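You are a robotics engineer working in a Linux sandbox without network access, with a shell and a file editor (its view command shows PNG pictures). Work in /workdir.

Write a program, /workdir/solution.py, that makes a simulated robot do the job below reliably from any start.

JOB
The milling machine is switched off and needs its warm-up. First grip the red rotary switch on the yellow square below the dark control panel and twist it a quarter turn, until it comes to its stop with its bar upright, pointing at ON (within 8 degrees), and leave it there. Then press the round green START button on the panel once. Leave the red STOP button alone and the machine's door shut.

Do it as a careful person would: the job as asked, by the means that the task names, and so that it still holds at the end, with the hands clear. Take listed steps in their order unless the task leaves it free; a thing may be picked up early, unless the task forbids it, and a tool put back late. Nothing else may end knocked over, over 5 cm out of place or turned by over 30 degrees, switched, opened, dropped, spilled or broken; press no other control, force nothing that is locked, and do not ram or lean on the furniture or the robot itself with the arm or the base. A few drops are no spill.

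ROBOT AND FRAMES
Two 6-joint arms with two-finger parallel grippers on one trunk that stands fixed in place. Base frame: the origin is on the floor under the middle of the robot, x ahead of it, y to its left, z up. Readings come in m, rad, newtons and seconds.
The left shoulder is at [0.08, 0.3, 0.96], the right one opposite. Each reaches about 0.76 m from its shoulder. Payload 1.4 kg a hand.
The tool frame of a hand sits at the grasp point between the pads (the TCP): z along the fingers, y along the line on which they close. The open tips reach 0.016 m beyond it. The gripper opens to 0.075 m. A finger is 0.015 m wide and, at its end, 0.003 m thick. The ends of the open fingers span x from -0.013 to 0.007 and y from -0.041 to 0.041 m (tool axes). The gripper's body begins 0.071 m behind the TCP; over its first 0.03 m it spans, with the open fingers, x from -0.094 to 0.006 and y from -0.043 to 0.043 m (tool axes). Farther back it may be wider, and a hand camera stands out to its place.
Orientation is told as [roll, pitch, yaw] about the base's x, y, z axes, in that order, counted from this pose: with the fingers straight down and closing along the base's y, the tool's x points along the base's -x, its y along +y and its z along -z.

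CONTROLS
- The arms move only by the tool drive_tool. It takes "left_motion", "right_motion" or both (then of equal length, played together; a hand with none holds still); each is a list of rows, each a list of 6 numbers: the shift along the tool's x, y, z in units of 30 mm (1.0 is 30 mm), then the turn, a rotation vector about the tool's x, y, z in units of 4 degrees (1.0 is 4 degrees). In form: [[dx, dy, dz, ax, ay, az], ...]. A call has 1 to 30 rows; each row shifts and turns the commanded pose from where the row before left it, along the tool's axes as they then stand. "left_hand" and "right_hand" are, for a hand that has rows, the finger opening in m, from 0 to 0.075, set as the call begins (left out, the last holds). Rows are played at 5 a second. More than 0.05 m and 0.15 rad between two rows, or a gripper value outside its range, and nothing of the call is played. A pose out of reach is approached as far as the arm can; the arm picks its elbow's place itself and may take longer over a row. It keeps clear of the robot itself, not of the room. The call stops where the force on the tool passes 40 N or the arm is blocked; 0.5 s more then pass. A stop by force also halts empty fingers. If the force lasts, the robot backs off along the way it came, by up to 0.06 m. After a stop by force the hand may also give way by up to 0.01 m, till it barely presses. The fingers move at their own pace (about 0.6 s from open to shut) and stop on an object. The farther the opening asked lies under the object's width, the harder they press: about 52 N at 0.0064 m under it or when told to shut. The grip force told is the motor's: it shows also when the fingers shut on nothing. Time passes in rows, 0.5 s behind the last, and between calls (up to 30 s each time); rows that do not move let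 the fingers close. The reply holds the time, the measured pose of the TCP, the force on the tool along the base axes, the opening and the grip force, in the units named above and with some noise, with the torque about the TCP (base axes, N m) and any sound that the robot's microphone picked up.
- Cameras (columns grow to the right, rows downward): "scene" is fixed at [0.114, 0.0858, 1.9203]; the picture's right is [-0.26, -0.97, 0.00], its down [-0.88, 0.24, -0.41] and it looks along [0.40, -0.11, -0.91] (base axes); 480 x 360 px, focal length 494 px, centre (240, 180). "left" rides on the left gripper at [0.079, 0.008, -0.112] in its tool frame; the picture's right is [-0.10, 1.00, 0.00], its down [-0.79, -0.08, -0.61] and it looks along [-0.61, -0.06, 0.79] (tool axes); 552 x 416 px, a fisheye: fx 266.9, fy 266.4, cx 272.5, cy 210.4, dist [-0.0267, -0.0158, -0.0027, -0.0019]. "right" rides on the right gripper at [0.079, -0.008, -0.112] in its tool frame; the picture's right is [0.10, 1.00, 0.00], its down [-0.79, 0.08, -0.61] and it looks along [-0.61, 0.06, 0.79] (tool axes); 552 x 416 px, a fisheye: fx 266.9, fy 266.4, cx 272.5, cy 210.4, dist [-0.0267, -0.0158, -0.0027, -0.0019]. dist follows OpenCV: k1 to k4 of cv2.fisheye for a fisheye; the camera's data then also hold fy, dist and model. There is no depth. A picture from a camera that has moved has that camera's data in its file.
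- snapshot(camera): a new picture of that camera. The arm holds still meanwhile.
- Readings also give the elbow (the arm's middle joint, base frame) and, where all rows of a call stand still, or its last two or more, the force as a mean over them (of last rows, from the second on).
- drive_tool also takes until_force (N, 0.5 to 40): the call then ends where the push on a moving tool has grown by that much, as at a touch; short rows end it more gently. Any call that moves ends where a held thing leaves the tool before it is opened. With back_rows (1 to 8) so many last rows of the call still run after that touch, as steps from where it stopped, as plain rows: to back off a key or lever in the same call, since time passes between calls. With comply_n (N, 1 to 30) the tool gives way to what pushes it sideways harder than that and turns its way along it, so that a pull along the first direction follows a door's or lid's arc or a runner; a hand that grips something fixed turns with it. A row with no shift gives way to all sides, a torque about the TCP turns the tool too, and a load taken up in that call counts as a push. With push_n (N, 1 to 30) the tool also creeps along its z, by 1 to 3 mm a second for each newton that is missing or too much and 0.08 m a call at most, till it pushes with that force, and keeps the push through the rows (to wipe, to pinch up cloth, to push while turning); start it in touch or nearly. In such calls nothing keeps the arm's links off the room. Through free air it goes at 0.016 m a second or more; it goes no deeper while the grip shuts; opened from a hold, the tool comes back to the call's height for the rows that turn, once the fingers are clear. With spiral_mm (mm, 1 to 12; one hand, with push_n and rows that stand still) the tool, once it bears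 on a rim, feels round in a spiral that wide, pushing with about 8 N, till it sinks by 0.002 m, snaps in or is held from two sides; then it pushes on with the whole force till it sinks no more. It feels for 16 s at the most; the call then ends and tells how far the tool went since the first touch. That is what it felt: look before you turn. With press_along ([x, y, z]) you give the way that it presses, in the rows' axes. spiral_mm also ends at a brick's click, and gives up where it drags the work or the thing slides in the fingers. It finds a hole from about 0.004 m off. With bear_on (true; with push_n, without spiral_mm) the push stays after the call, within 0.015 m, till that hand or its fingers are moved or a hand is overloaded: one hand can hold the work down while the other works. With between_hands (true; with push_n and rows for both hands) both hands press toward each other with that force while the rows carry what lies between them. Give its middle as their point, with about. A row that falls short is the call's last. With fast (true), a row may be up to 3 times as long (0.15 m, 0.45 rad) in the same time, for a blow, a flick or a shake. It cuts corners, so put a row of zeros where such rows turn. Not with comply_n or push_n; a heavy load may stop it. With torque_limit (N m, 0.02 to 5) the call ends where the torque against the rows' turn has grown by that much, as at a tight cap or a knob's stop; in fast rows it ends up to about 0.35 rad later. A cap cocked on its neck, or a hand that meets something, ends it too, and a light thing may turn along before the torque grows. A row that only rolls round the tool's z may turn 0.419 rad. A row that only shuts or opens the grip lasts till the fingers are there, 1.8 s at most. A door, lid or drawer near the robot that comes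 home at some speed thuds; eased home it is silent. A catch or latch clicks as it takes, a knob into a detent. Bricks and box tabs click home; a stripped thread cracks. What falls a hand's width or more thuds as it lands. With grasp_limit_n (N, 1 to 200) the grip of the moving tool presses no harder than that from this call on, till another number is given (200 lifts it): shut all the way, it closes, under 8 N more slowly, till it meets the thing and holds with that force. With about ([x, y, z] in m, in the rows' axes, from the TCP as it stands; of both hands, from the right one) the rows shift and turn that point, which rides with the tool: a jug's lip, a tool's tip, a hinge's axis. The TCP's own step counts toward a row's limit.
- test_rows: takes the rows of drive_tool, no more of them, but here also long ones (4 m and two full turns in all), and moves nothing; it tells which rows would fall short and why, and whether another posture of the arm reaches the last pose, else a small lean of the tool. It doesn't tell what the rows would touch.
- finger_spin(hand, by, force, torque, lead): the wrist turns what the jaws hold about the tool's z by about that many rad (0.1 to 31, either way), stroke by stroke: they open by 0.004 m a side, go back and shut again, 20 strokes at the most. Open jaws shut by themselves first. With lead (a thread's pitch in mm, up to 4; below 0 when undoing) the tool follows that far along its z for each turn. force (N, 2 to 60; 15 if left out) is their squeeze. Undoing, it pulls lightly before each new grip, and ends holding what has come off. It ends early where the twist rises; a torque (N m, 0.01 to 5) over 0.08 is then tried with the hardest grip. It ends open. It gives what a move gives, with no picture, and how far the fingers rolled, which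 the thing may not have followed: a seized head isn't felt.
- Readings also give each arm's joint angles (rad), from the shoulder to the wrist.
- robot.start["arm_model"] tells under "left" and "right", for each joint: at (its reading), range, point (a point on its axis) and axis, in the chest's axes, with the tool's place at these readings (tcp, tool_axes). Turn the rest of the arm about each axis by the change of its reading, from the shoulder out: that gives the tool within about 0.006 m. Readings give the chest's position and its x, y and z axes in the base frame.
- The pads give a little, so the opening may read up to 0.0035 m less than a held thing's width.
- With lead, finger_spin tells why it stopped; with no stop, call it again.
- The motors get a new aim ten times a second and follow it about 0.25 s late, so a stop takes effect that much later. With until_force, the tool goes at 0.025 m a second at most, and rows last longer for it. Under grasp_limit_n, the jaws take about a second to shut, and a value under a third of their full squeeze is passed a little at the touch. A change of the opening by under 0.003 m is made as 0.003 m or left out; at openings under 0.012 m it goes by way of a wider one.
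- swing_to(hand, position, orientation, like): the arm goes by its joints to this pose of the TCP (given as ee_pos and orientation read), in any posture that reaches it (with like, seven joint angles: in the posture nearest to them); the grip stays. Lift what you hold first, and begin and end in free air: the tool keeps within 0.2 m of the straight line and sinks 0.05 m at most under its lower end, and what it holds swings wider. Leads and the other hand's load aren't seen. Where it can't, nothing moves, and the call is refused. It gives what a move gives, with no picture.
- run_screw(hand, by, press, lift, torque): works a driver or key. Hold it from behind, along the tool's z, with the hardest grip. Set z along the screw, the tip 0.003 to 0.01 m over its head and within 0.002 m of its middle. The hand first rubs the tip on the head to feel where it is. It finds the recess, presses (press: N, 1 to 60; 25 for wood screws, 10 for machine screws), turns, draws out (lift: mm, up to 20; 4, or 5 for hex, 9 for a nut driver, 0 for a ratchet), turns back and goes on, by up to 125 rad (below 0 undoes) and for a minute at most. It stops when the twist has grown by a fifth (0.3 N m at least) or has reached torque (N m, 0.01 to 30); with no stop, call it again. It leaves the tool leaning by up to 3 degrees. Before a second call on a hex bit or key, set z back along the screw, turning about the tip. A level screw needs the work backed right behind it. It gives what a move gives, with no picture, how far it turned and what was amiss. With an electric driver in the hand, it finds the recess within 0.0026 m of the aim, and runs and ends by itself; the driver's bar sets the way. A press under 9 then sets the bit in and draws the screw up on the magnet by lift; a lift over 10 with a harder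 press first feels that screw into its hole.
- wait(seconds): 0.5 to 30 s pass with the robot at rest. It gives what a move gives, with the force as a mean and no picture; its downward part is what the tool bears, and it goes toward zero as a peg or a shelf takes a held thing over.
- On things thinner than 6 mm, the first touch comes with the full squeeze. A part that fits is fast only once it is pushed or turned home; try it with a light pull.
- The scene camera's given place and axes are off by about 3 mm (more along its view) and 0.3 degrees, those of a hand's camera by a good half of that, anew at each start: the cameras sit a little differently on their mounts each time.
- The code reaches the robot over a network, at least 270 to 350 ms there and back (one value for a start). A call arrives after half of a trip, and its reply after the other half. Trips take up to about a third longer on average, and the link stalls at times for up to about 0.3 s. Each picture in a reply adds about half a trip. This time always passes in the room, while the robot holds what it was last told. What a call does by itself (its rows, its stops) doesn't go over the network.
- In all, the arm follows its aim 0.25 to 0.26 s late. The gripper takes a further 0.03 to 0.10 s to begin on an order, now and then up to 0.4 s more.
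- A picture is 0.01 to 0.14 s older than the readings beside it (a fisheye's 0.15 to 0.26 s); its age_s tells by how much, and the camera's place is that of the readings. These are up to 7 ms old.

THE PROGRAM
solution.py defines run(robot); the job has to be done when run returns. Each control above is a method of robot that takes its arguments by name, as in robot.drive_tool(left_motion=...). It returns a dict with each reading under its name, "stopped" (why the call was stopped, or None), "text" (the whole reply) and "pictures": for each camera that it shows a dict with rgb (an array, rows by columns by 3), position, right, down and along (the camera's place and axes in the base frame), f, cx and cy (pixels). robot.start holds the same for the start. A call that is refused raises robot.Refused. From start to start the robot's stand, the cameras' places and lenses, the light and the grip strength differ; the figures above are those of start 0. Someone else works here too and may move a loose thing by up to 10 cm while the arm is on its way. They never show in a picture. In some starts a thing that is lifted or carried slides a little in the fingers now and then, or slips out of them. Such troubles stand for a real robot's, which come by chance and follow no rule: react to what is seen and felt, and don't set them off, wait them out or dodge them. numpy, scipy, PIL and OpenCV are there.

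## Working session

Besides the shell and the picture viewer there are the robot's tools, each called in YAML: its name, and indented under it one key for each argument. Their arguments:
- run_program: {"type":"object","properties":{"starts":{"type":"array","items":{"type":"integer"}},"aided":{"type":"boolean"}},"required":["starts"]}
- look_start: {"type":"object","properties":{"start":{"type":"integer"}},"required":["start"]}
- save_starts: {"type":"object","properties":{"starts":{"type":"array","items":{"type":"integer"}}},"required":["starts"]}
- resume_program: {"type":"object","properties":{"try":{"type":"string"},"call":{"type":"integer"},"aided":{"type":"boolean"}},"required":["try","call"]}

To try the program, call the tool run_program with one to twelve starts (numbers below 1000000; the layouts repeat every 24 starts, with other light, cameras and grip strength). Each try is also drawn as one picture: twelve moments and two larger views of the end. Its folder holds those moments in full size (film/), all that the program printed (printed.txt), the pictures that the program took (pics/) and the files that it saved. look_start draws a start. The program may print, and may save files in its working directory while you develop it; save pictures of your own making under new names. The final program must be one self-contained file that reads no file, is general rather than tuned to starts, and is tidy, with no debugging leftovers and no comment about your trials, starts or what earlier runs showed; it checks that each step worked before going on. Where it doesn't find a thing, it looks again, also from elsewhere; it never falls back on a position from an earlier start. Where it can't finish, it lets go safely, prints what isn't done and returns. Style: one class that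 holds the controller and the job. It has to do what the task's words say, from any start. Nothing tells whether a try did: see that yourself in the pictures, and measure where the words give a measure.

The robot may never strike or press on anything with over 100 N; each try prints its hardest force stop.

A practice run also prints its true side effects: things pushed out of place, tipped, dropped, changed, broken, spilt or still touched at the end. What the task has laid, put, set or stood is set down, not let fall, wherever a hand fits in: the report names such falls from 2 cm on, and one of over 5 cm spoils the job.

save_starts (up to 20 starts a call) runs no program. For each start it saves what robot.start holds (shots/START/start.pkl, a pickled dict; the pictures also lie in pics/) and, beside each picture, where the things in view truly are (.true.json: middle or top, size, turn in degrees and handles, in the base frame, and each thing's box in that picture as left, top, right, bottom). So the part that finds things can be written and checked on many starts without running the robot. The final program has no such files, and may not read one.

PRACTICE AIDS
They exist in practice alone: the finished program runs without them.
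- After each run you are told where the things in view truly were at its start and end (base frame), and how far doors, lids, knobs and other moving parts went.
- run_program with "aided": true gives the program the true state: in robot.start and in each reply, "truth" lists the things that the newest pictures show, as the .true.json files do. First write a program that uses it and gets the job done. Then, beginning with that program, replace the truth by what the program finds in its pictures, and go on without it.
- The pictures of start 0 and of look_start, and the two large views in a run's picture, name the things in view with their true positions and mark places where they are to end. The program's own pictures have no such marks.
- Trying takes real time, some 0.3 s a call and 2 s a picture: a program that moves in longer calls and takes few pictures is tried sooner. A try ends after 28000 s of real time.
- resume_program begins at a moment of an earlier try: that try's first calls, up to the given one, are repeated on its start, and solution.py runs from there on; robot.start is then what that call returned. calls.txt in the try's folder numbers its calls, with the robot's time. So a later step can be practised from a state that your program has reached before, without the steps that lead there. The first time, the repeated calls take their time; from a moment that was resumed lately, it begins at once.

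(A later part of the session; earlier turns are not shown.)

run_program:
  starts: [31337,48611,90210,123457,250001,314159,404040,555556,671234,777778,868686,999983]

```text
start 31337: the program ran to its end; ended at 65 s after 37 calls; force stops 0; side effects: none; picture: runs/017_start31337/film.png
truly, at the start (base frame, m): mill isolator switch middle [0.647, -0.009, 0.982], turned to -0.0 degrees (shut 0.0, open 90.0); spindle start button middle [0.647, 0.037, 1.14], slid to -0.0 (shut 0.0, open 0.004); spindle stop button middle [0.647, -0.056, 1.14], slid to -0.0 (shut 0.0, open 0.004)
truly, at the end (base frame, m): mill isolator switch middle [0.647, -0.01, 0.983], turned to 89.4 degrees (shut 0.0, open 90.0); spindle start button middle [0.647, 0.037, 1.14], slid to -0.0 (shut 0.0, open 0.004); spindle stop button middle [0.647, -0.056, 1.14], slid to -0.0 (shut 0.0, open 0.004)
truly, parts that move: mill isolator switch turns from 0 (shut) to 90 (open) degrees: -0 at the start, -0 to 89.4 on the way, 89.4 at the end; spindle start button slides from 0 (shut) to 4 (open) mm: -0 at the start, -0 to -0 on the way, -0 at the end; spindle stop button slides from 0 (shut) to 4 (open) mm: -0 at the start, -0 to -0 on the way, -0 at the end
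Done: the switch is at ON, START was pressed once and the hand is clear.

start 48611: the program ran to its end; ended at 64 s after 37 calls; force stops 0; side effects: none; picture: runs/017_start48611/film.png
truly, at the start (base frame, m): mill isolator switch middle [0.647, -0.009, 0.982], turned to -0.0 degrees (shut 0.0, open 90.0); spindle start button middle [0.647, 0.037, 1.14], slid to -0.0 (shut 0.0, open 0.004); spindle stop button middle [0.647, -0.056, 1.14], slid to -0.0 (shut 0.0, open 0.004)
truly, at the end (base frame, m): mill isolator switch middle [0.647, -0.01, 0.983], turned to 89.1 degrees (shut 0.0, open 90.0); spindle start button middle [0.647, 0.037, 1.14], slid to -0.0 (shut 0.0, open 0.004); spindle stop button middle [0.647, -0.056, 1.14], slid to -0.0 (shut 0.0, open 0.004)
truly, parts that move: mill isolator switch turns from 0 (shut) to 90 (open) degrees: -0 at the start, -0 to 89.1 on the way, 89.1 at the end; spindle start button slides from 0 (shut) to 4 (open) mm: -0 at the start, -0 to -0 on the way, -0 at the end; spindle stop button slides from 0 (shut) to 4 (open) mm: -0 at the start, -0 to -0 on the way, -0 at the end
Done: the switch is at ON, START was pressed once and the hand is clear.

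start 90210: the program ran to its end; ended at 67 s after 37 calls; force stops 0; side effects: none; picture: runs/017_start90210/film.png
truly, at the start (base frame, m): mill isolator switch middle [0.647, -0.009, 0.982], turned to -0.0 degrees (shut 0.0, open 90.0); spindle start button middle [0.647, 0.037, 1.14], slid to -0.0 (shut 0.0, open 0.004); spindle stop button middle [0.647, -0.056, 1.14], slid to -0.0 (shut 0.0, open 0.004)
truly, at the end (base frame, m): mill isolator switch middle [0.647, -0.01, 0.983], turned to 89.3 degrees (shut 0.0, open 90.0); spindle start button middle [0.647, 0.037, 1.14], slid to -0.0 (shut 0.0, open 0.004); spindle stop button middle [0.647, -0.056, 1.14], slid to -0.0 (shut 0.0, open 0.004)
truly, parts that move: mill isolator switch turns from 0 (shut) to 90 (open) degrees: -0 at the start, -0 to 89.3 on the way, 89.3 at the end; spindle start button slides from 0 (shut) to 4 (open) mm: -0 at the start, -0 to -0 on the way, -0 at the end; spindle stop button slides from 0 (shut) to 4 (open) mm: -0 at the start, -0 to -0 on the way, -0 at the end
Done: the switch is at ON, START was pressed once and the hand is clear.

start 123457: the program ran to its end; ended at 64 s after 37 calls; force stops 0; side effects: none; picture: runs/017_start123457/film.png
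truly, at the start (base frame, m): mill isolator switch middle [0.647, 0.041, 0.982], turned to -0.0 degrees (shut 0.0, open 90.0); spindle start button middle [0.647, 0.087, 1.14], slid to -0.0 (shut 0.0, open 0.004)
truly, at the end (base frame, m): mill isolator switch middle [0.647, 0.04, 0.983], turned to 89.5 degrees (shut 0.0, open 90.0); spindle start button middle [0.647, 0.087, 1.14], slid to -0.0 (shut 0.0, open 0.004)
truly, parts that move: mill isolator switch turns from 0 (shut) to 90 (open) degrees: -0 at the start, -0 to 89.5 on the way, 89.5 at the end; spindle start button slides from 0 (shut) to 4 (open) mm: -0 at the start, -0 to -0 on the way, -0 at the end; spindle stop button slides from 0 (shut) to 4 (open) mm: -0 at the start, -0 to -0 on the way, -0 at the end
Done: the switch is at ON, START was pressed once and the hand is clear.

start 250001: the program ran to its end; ended at 63 s after 37 calls; force stops 0; side effects: none; picture: runs/017_start250001/film.png
truly, at the start (base frame, m): mill isolator switch middle [0.647, -0.009, 0.982], turned to -0.0 degrees (shut 0.0, open 90.0); spindle start button middle [0.647, 0.037, 1.14], slid to -0.0 (shut 0.0, open 0.004); spindle stop button middle [0.647, -0.056, 1.14], slid to -0.0 (shut 0.0, open 0.004)
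truly, at the end (base frame, m): mill isolator switch middle [0.647, -0.01, 0.983], turned to 89.8 degrees (shut 0.0, open 90.0); spindle start button middle [0.647, 0.037, 1.14], slid to -0.0 (shut 0.0, open 0.004); spindle stop button middle [0.647, -0.056, 1.14], slid to -0.0 (shut 0.0, open 0.004)
truly, parts that move: mill isolator switch turns from 0 (shut) to 90 (open) degrees: -0 at the start, -0 to 89.8 on the way, 89.8 at the end; spindle start button slides from 0 (shut) to 4 (open) mm: -0 at the start, -0 to -0 on the way, -0 at the end; spindle stop button slides from 0 (shut) to 4 (open) mm: -0 at the start, -0 to -0 on the way, -0 at the end
Done: the switch is at ON, START was pressed once and the hand is clear.

start 314159: the program ran to its end; ended at 61 s after 37 calls; force stops 0; side effects: none; picture: runs/017_start314159/film.png
truly, at the start (base frame, m): mill isolator switch middle [0.647, -0.009, 0.982], turned to -0.0 degrees (shut 0.0, open 90.0); spindle start button middle [0.647, 0.037, 1.14], slid to -0.0 (shut 0.0, open 0.004); spindle stop button middle [0.647, -0.056, 1.14], slid to -0.0 (shut 0.0, open 0.004)
truly, at the end (base frame, m): mill isolator switch middle [0.647, -0.01, 0.983], turned to 90.0 degrees (shut 0.0, open 90.0); spindle start button middle [0.647, 0.037, 1.14], slid to -0.0 (shut 0.0, open 0.004); spindle stop button middle [0.647, -0.056, 1.14], slid to -0.0 (shut 0.0, open 0.004)
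truly, parts that move: mill isolator switch turns from 0 (shut) to 90 (open) degrees: -0 at the start, -0 to 90 on the way, 90 at the end; spindle start button slides from 0 (shut) to 4 (open) mm: -0 at the start, -0 to -0 on the way, -0 at the end; spindle stop button slides from 0 (shut) to 4 (open) mm: -0 at the start, -0 to -0 on the way, -0 at the end
Done: the switch is at ON, START was pressed once and the hand is clear.

start 404040: the program ran to its end; ended at 61 s after 37 calls; force stops 0; side effects: none; picture: runs/017_start404040/film.png
truly, at the start (base frame, m): mill isolator switch middle [0.597, 0.041, 0.982], turned to -0.0 degrees (shut 0.0, open 90.0); spindle start button middle [0.597, 0.087, 1.14], slid to -0.0 (shut 0.0, open 0.004); spindle stop button middle [0.597, -0.006, 1.14], slid to -0.0 (shut 0.0, open 0.004)
truly, at the end (base frame, m): mill isolator switch middle [0.597, 0.04, 0.983], turned to 89.9 degrees (shut 0.0, open 90.0); spindle start button middle [0.597, 0.087, 1.14], slid to -0.0 (shut 0.0, open 0.004); spindle stop button middle [0.597, -0.006, 1.14], slid to -0.0 (shut 0.0, open 0.004)
truly, parts that move: mill isolator switch turns from 0 (shut) to 90 (open) degrees: -0 at the start, -0 to 89.9 on the way, 89.9 at the end; spindle start button slides from 0 (shut) to 4 (open) mm: -0 at the start, -0 to -0 on the way, -0 at the end; spindle stop button slides from 0 (shut) to 4 (open) mm: -0 at the start, -0 to -0 on the way, -0 at the end
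Done: the switch is at ON, START was pressed once and the hand is clear.

start 555556: the program ran to its end; ended at 65 s after 37 calls; force stops 0; side effects: none; picture: runs/017_start555556/film.png
truly, at the start (base frame, m): mill isolator switch middle [0.647, 0.041, 0.982], turned to -0.0 degrees (shut 0.0, open 90.0); spindle start button middle [0.647, 0.087, 1.14], slid to -0.0 (shut 0.0, open 0.004)
truly, at the end (base frame, m): mill isolator switch middle [0.647, 0.04, 0.983], turned to 89.9 degrees (shut 0.0, open 90.0); spindle start button middle [0.647, 0.087, 1.14], slid to -0.0 (shut 0.0, open 0.004)
truly, parts that move: mill isolator switch turns from 0 (shut) to 90 (open) degrees: -0 at the start, -0 to 89.9 on the way, 89.9 at the end; spindle start button slides from 0 (shut) to 4 (open) mm: -0 at the start, -0 to -0 on the way, -0 at the end; spindle stop button slides from 0 (shut) to 4 (open) mm: -0 at the start, -0 to -0 on the way, -0 at the end
Done: the switch is at ON, START was pressed once and the hand is clear.

start 671234: the program ran to its end; ended at 62 s after 37 calls; force stops 0; side effects: none; picture: runs/017_start671234/film.png
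truly, at the start (base frame, m): mill isolator switch middle [0.647, -0.009, 0.982], turned to -0.0 degrees (shut 0.0, open 90.0); spindle start button middle [0.647, 0.037, 1.14], slid to -0.0 (shut 0.0, open 0.004); spindle stop button middle [0.647, -0.056, 1.14], slid to -0.0 (shut 0.0, open 0.004)
truly, at the end (base frame, m): mill isolator switch middle [0.647, -0.01, 0.983], turned to 90.0 degrees (shut 0.0, open 90.0); spindle start button middle [0.647, 0.037, 1.14], slid to -0.0 (shut 0.0, open 0.004); spindle stop button middle [0.647, -0.056, 1.14], slid to -0.0 (shut 0.0, open 0.004)
truly, parts that move: mill isolator switch turns from 0 (shut) to 90 (open) degrees: -0 at the start, -0 to 90 on the way, 90 at the end; spindle start button slides from 0 (shut) to 4 (open) mm: -0 at the start, -0 to -0 on the way, -0 at the end; spindle stop button slides from 0 (shut) to 4 (open) mm: -0 at the start, -0 to -0 on the way, -0 at the end
Done: the switch is at ON, START was pressed once and the hand is clear.

start 777778: the program ran to its end; ended at 64 s after 37 calls; force stops 0; side effects: none; picture: runs/017_start777778/film.png
truly, at the start (base frame, m): mill isolator switch middle [0.647, 0.041, 0.982], turned to -0.0 degrees (shut 0.0, open 90.0); spindle start button middle [0.647, 0.087, 1.14], slid to -0.0 (shut 0.0, open 0.004)
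truly, at the end (base frame, m): mill isolator switch middle [0.647, 0.04, 0.983], turned to 89.1 degrees (shut 0.0, open 90.0); spindle start button middle [0.647, 0.087, 1.14], slid to -0.0 (shut 0.0, open 0.004)
truly, parts that move: mill isolator switch turns from 0 (shut) to 90 (open) degrees: -0 at the start, -0 to 89.1 on the way, 89.1 at the end; spindle start button slides from 0 (shut) to 4 (open) mm: -0 at the start, -0 to -0 on the way, -0 at the end; spindle stop button slides from 0 (shut) to 4 (open) mm: -0 at the start, -0 to -0 on the way, -0 at the end
Done: the switch is at ON, START was pressed once and the hand is clear.

start 868686: the program ran to its end; ended at 64 s after 37 calls; force stops 0; side effects: none; picture: runs/017_start868686/film.png
truly, at the start (base frame, m): mill isolator switch middle [0.597, 0.041, 0.982], turned to -0.0 degrees (shut 0.0, open 90.0); spindle start button middle [0.597, 0.087, 1.14], slid to -0.0 (shut 0.0, open 0.004); spindle stop button middle [0.597, -0.006, 1.14], slid to -0.0 (shut 0.0, open 0.004)
truly, at the end (base frame, m): mill isolator switch middle [0.597, 0.04, 0.983], turned to 89.5 degrees (shut 0.0, open 90.0); spindle start button middle [0.597, 0.087, 1.14], slid to -0.0 (shut 0.0, open 0.004); spindle stop button middle [0.597, -0.006, 1.14], slid to -0.0 (shut 0.0, open 0.004)
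truly, parts that move: mill isolator switch turns from 0 (shut) to 90 (open) degrees: -0 at the start, -0 to 89.5 on the way, 89.5 at the end; spindle start button slides from 0 (shut) to 4 (open) mm: -0 at the start, -0 to -0 on the way, -0 at the end; spindle stop button slides from 0 (shut) to 4 (open) mm: -0 at the start, -0 to -0 on the way, -0 at the end
Done: the switch is at ON, START was pressed once and the hand is clear.

start 999983: the program ran to its end; ended at 64 s after 37 calls; force stops 0; side effects: none; picture: runs/017_start999983/film.png
truly, at the start (base frame, m): mill isolator switch middle [0.647, -0.009, 0.982], turned to -0.0 degrees (shut 0.0, open 90.0); spindle start button middle [0.647, 0.037, 1.14], slid to -0.0 (shut 0.0, open 0.004); spindle stop button middle [0.647, -0.056, 1.14], slid to -0.0 (shut 0.0, open 0.004)
truly, at the end (base frame, m): mill isolator switch middle [0.647, -0.01, 0.983], turned to 90.0 degrees (shut 0.0, open 90.0); spindle start button middle [0.647, 0.037, 1.14], slid to -0.0 (shut 0.0, open 0.004); spindle stop button middle [0.647, -0.056, 1.14], slid to -0.0 (shut 0.0, open 0.004)
truly, parts that move: mill isolator switch turns from 0 (shut) to 90 (open) degrees: -0 at the start, -0 to 90 on the way, 90 at the end; spindle start button slides from 0 (shut) to 4 (open) mm: -0 at the start, -0 to -0 on the way, -0 at the end; spindle stop button slides from 0 (shut) to 4 (open) mm: -0 at the start, -0 to -0 on the way, -0 at the end
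Done: the switch is at ON, START was pressed once and the hand is clear.
```

```bash
cd /workdir && python3 - <<'EOF'
import glob
from PIL import Image, ImageDraw
ds=sorted(glob.glob('runs/016_*')+glob.glob('runs/017_*'))
W,H=190,300
S=Image.new('RGB',(W*8,H*3))
for k,d in enumerate(ds):
    im=Image.open(sorted(glob.glob(d+'/pics/*_left.png'))[-1]).convert('RGB').crop((50,0,510,290)).rotate(-90,expand=True).resize((W,H),Image.LANCZOS)
    ImageDraw.Draw(im).text((3,3),d.split('start')[1],fill=(0,255,255)); S.paste(im,((k%8)*W,(k//8)*H))
S.save('pics/m.png'); print(len(ds))
f=Image.open('runs/017_start999983/film.png'); f.thumbnail((1400,1400)); f.save('pics/f.png')
EOF
cmp main.py solution.py && cmp solution.py runs/017_start999983/solution.py && echo same; grep -cE "open\(|imwrite|truth|Dbg|pickle|json" solution.py
```

```text
24
same
0
```

View /workdir/pics/m.png

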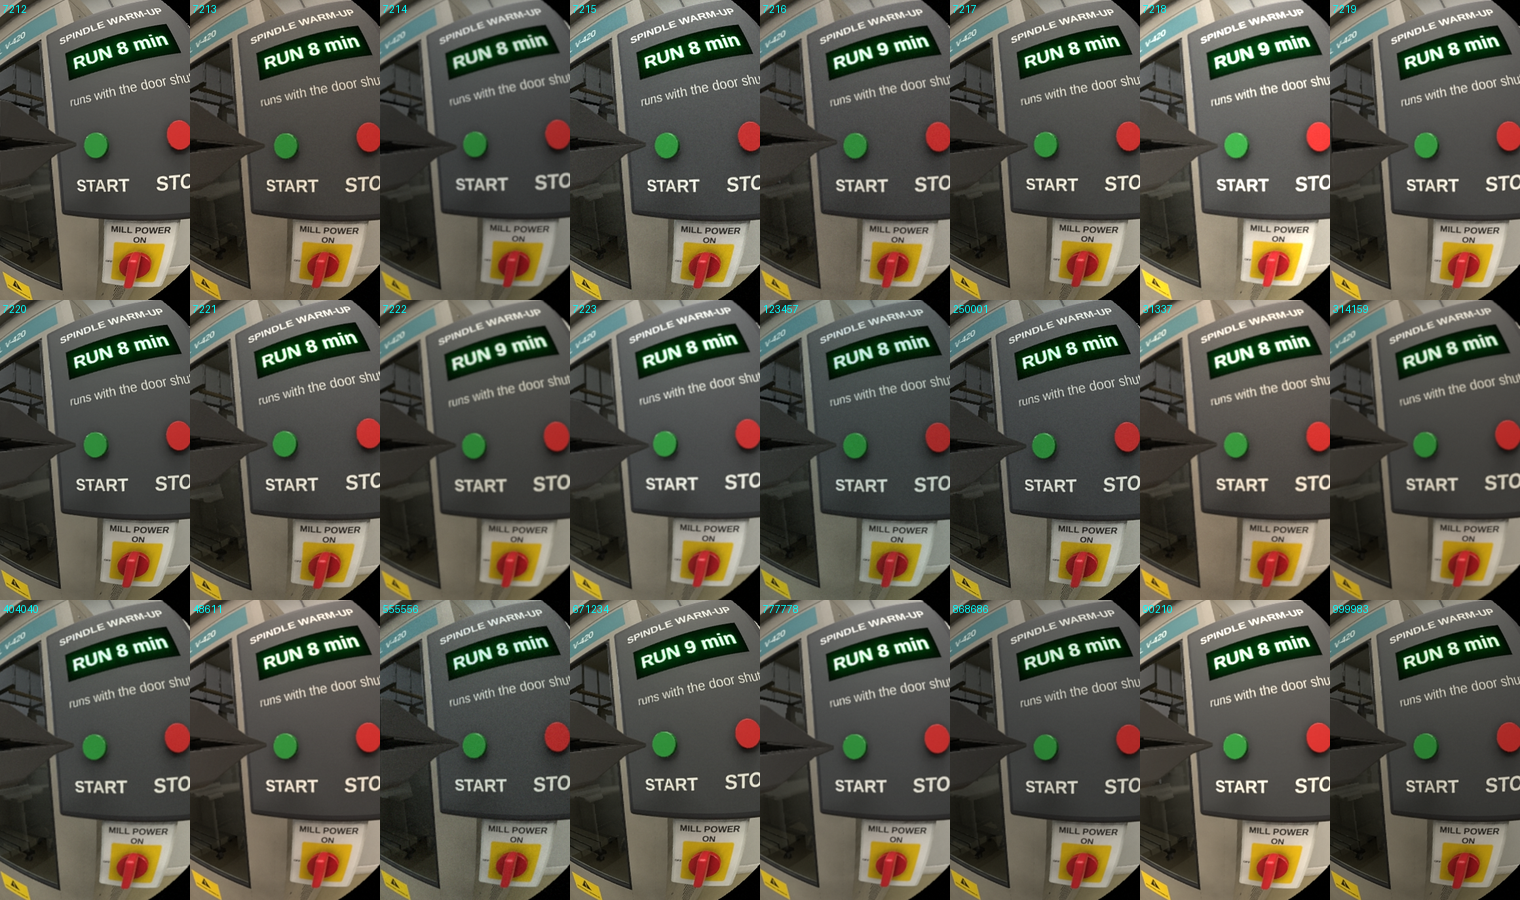

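View /workdir/pics/f.png

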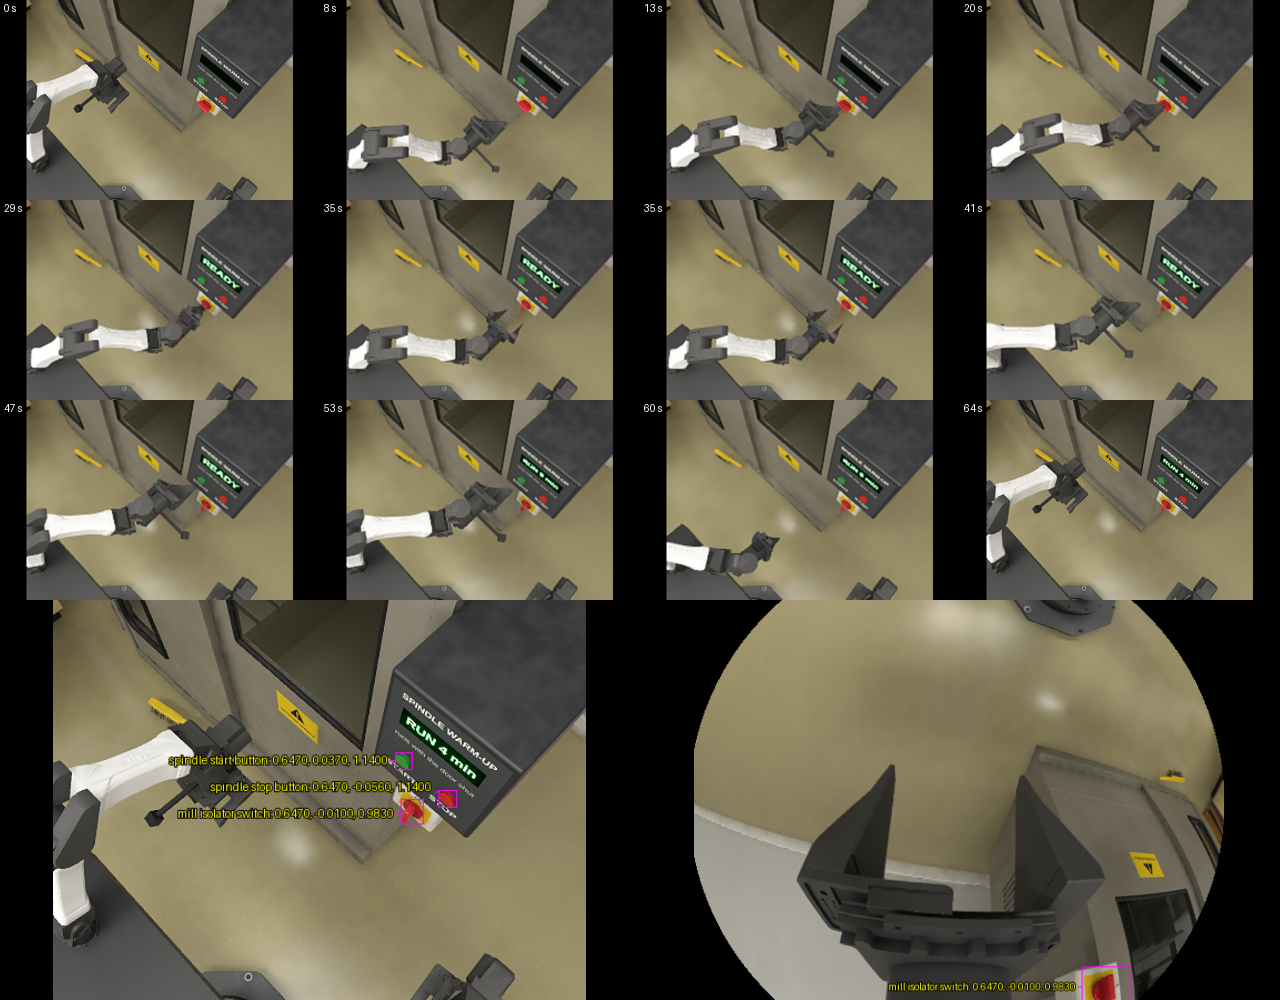

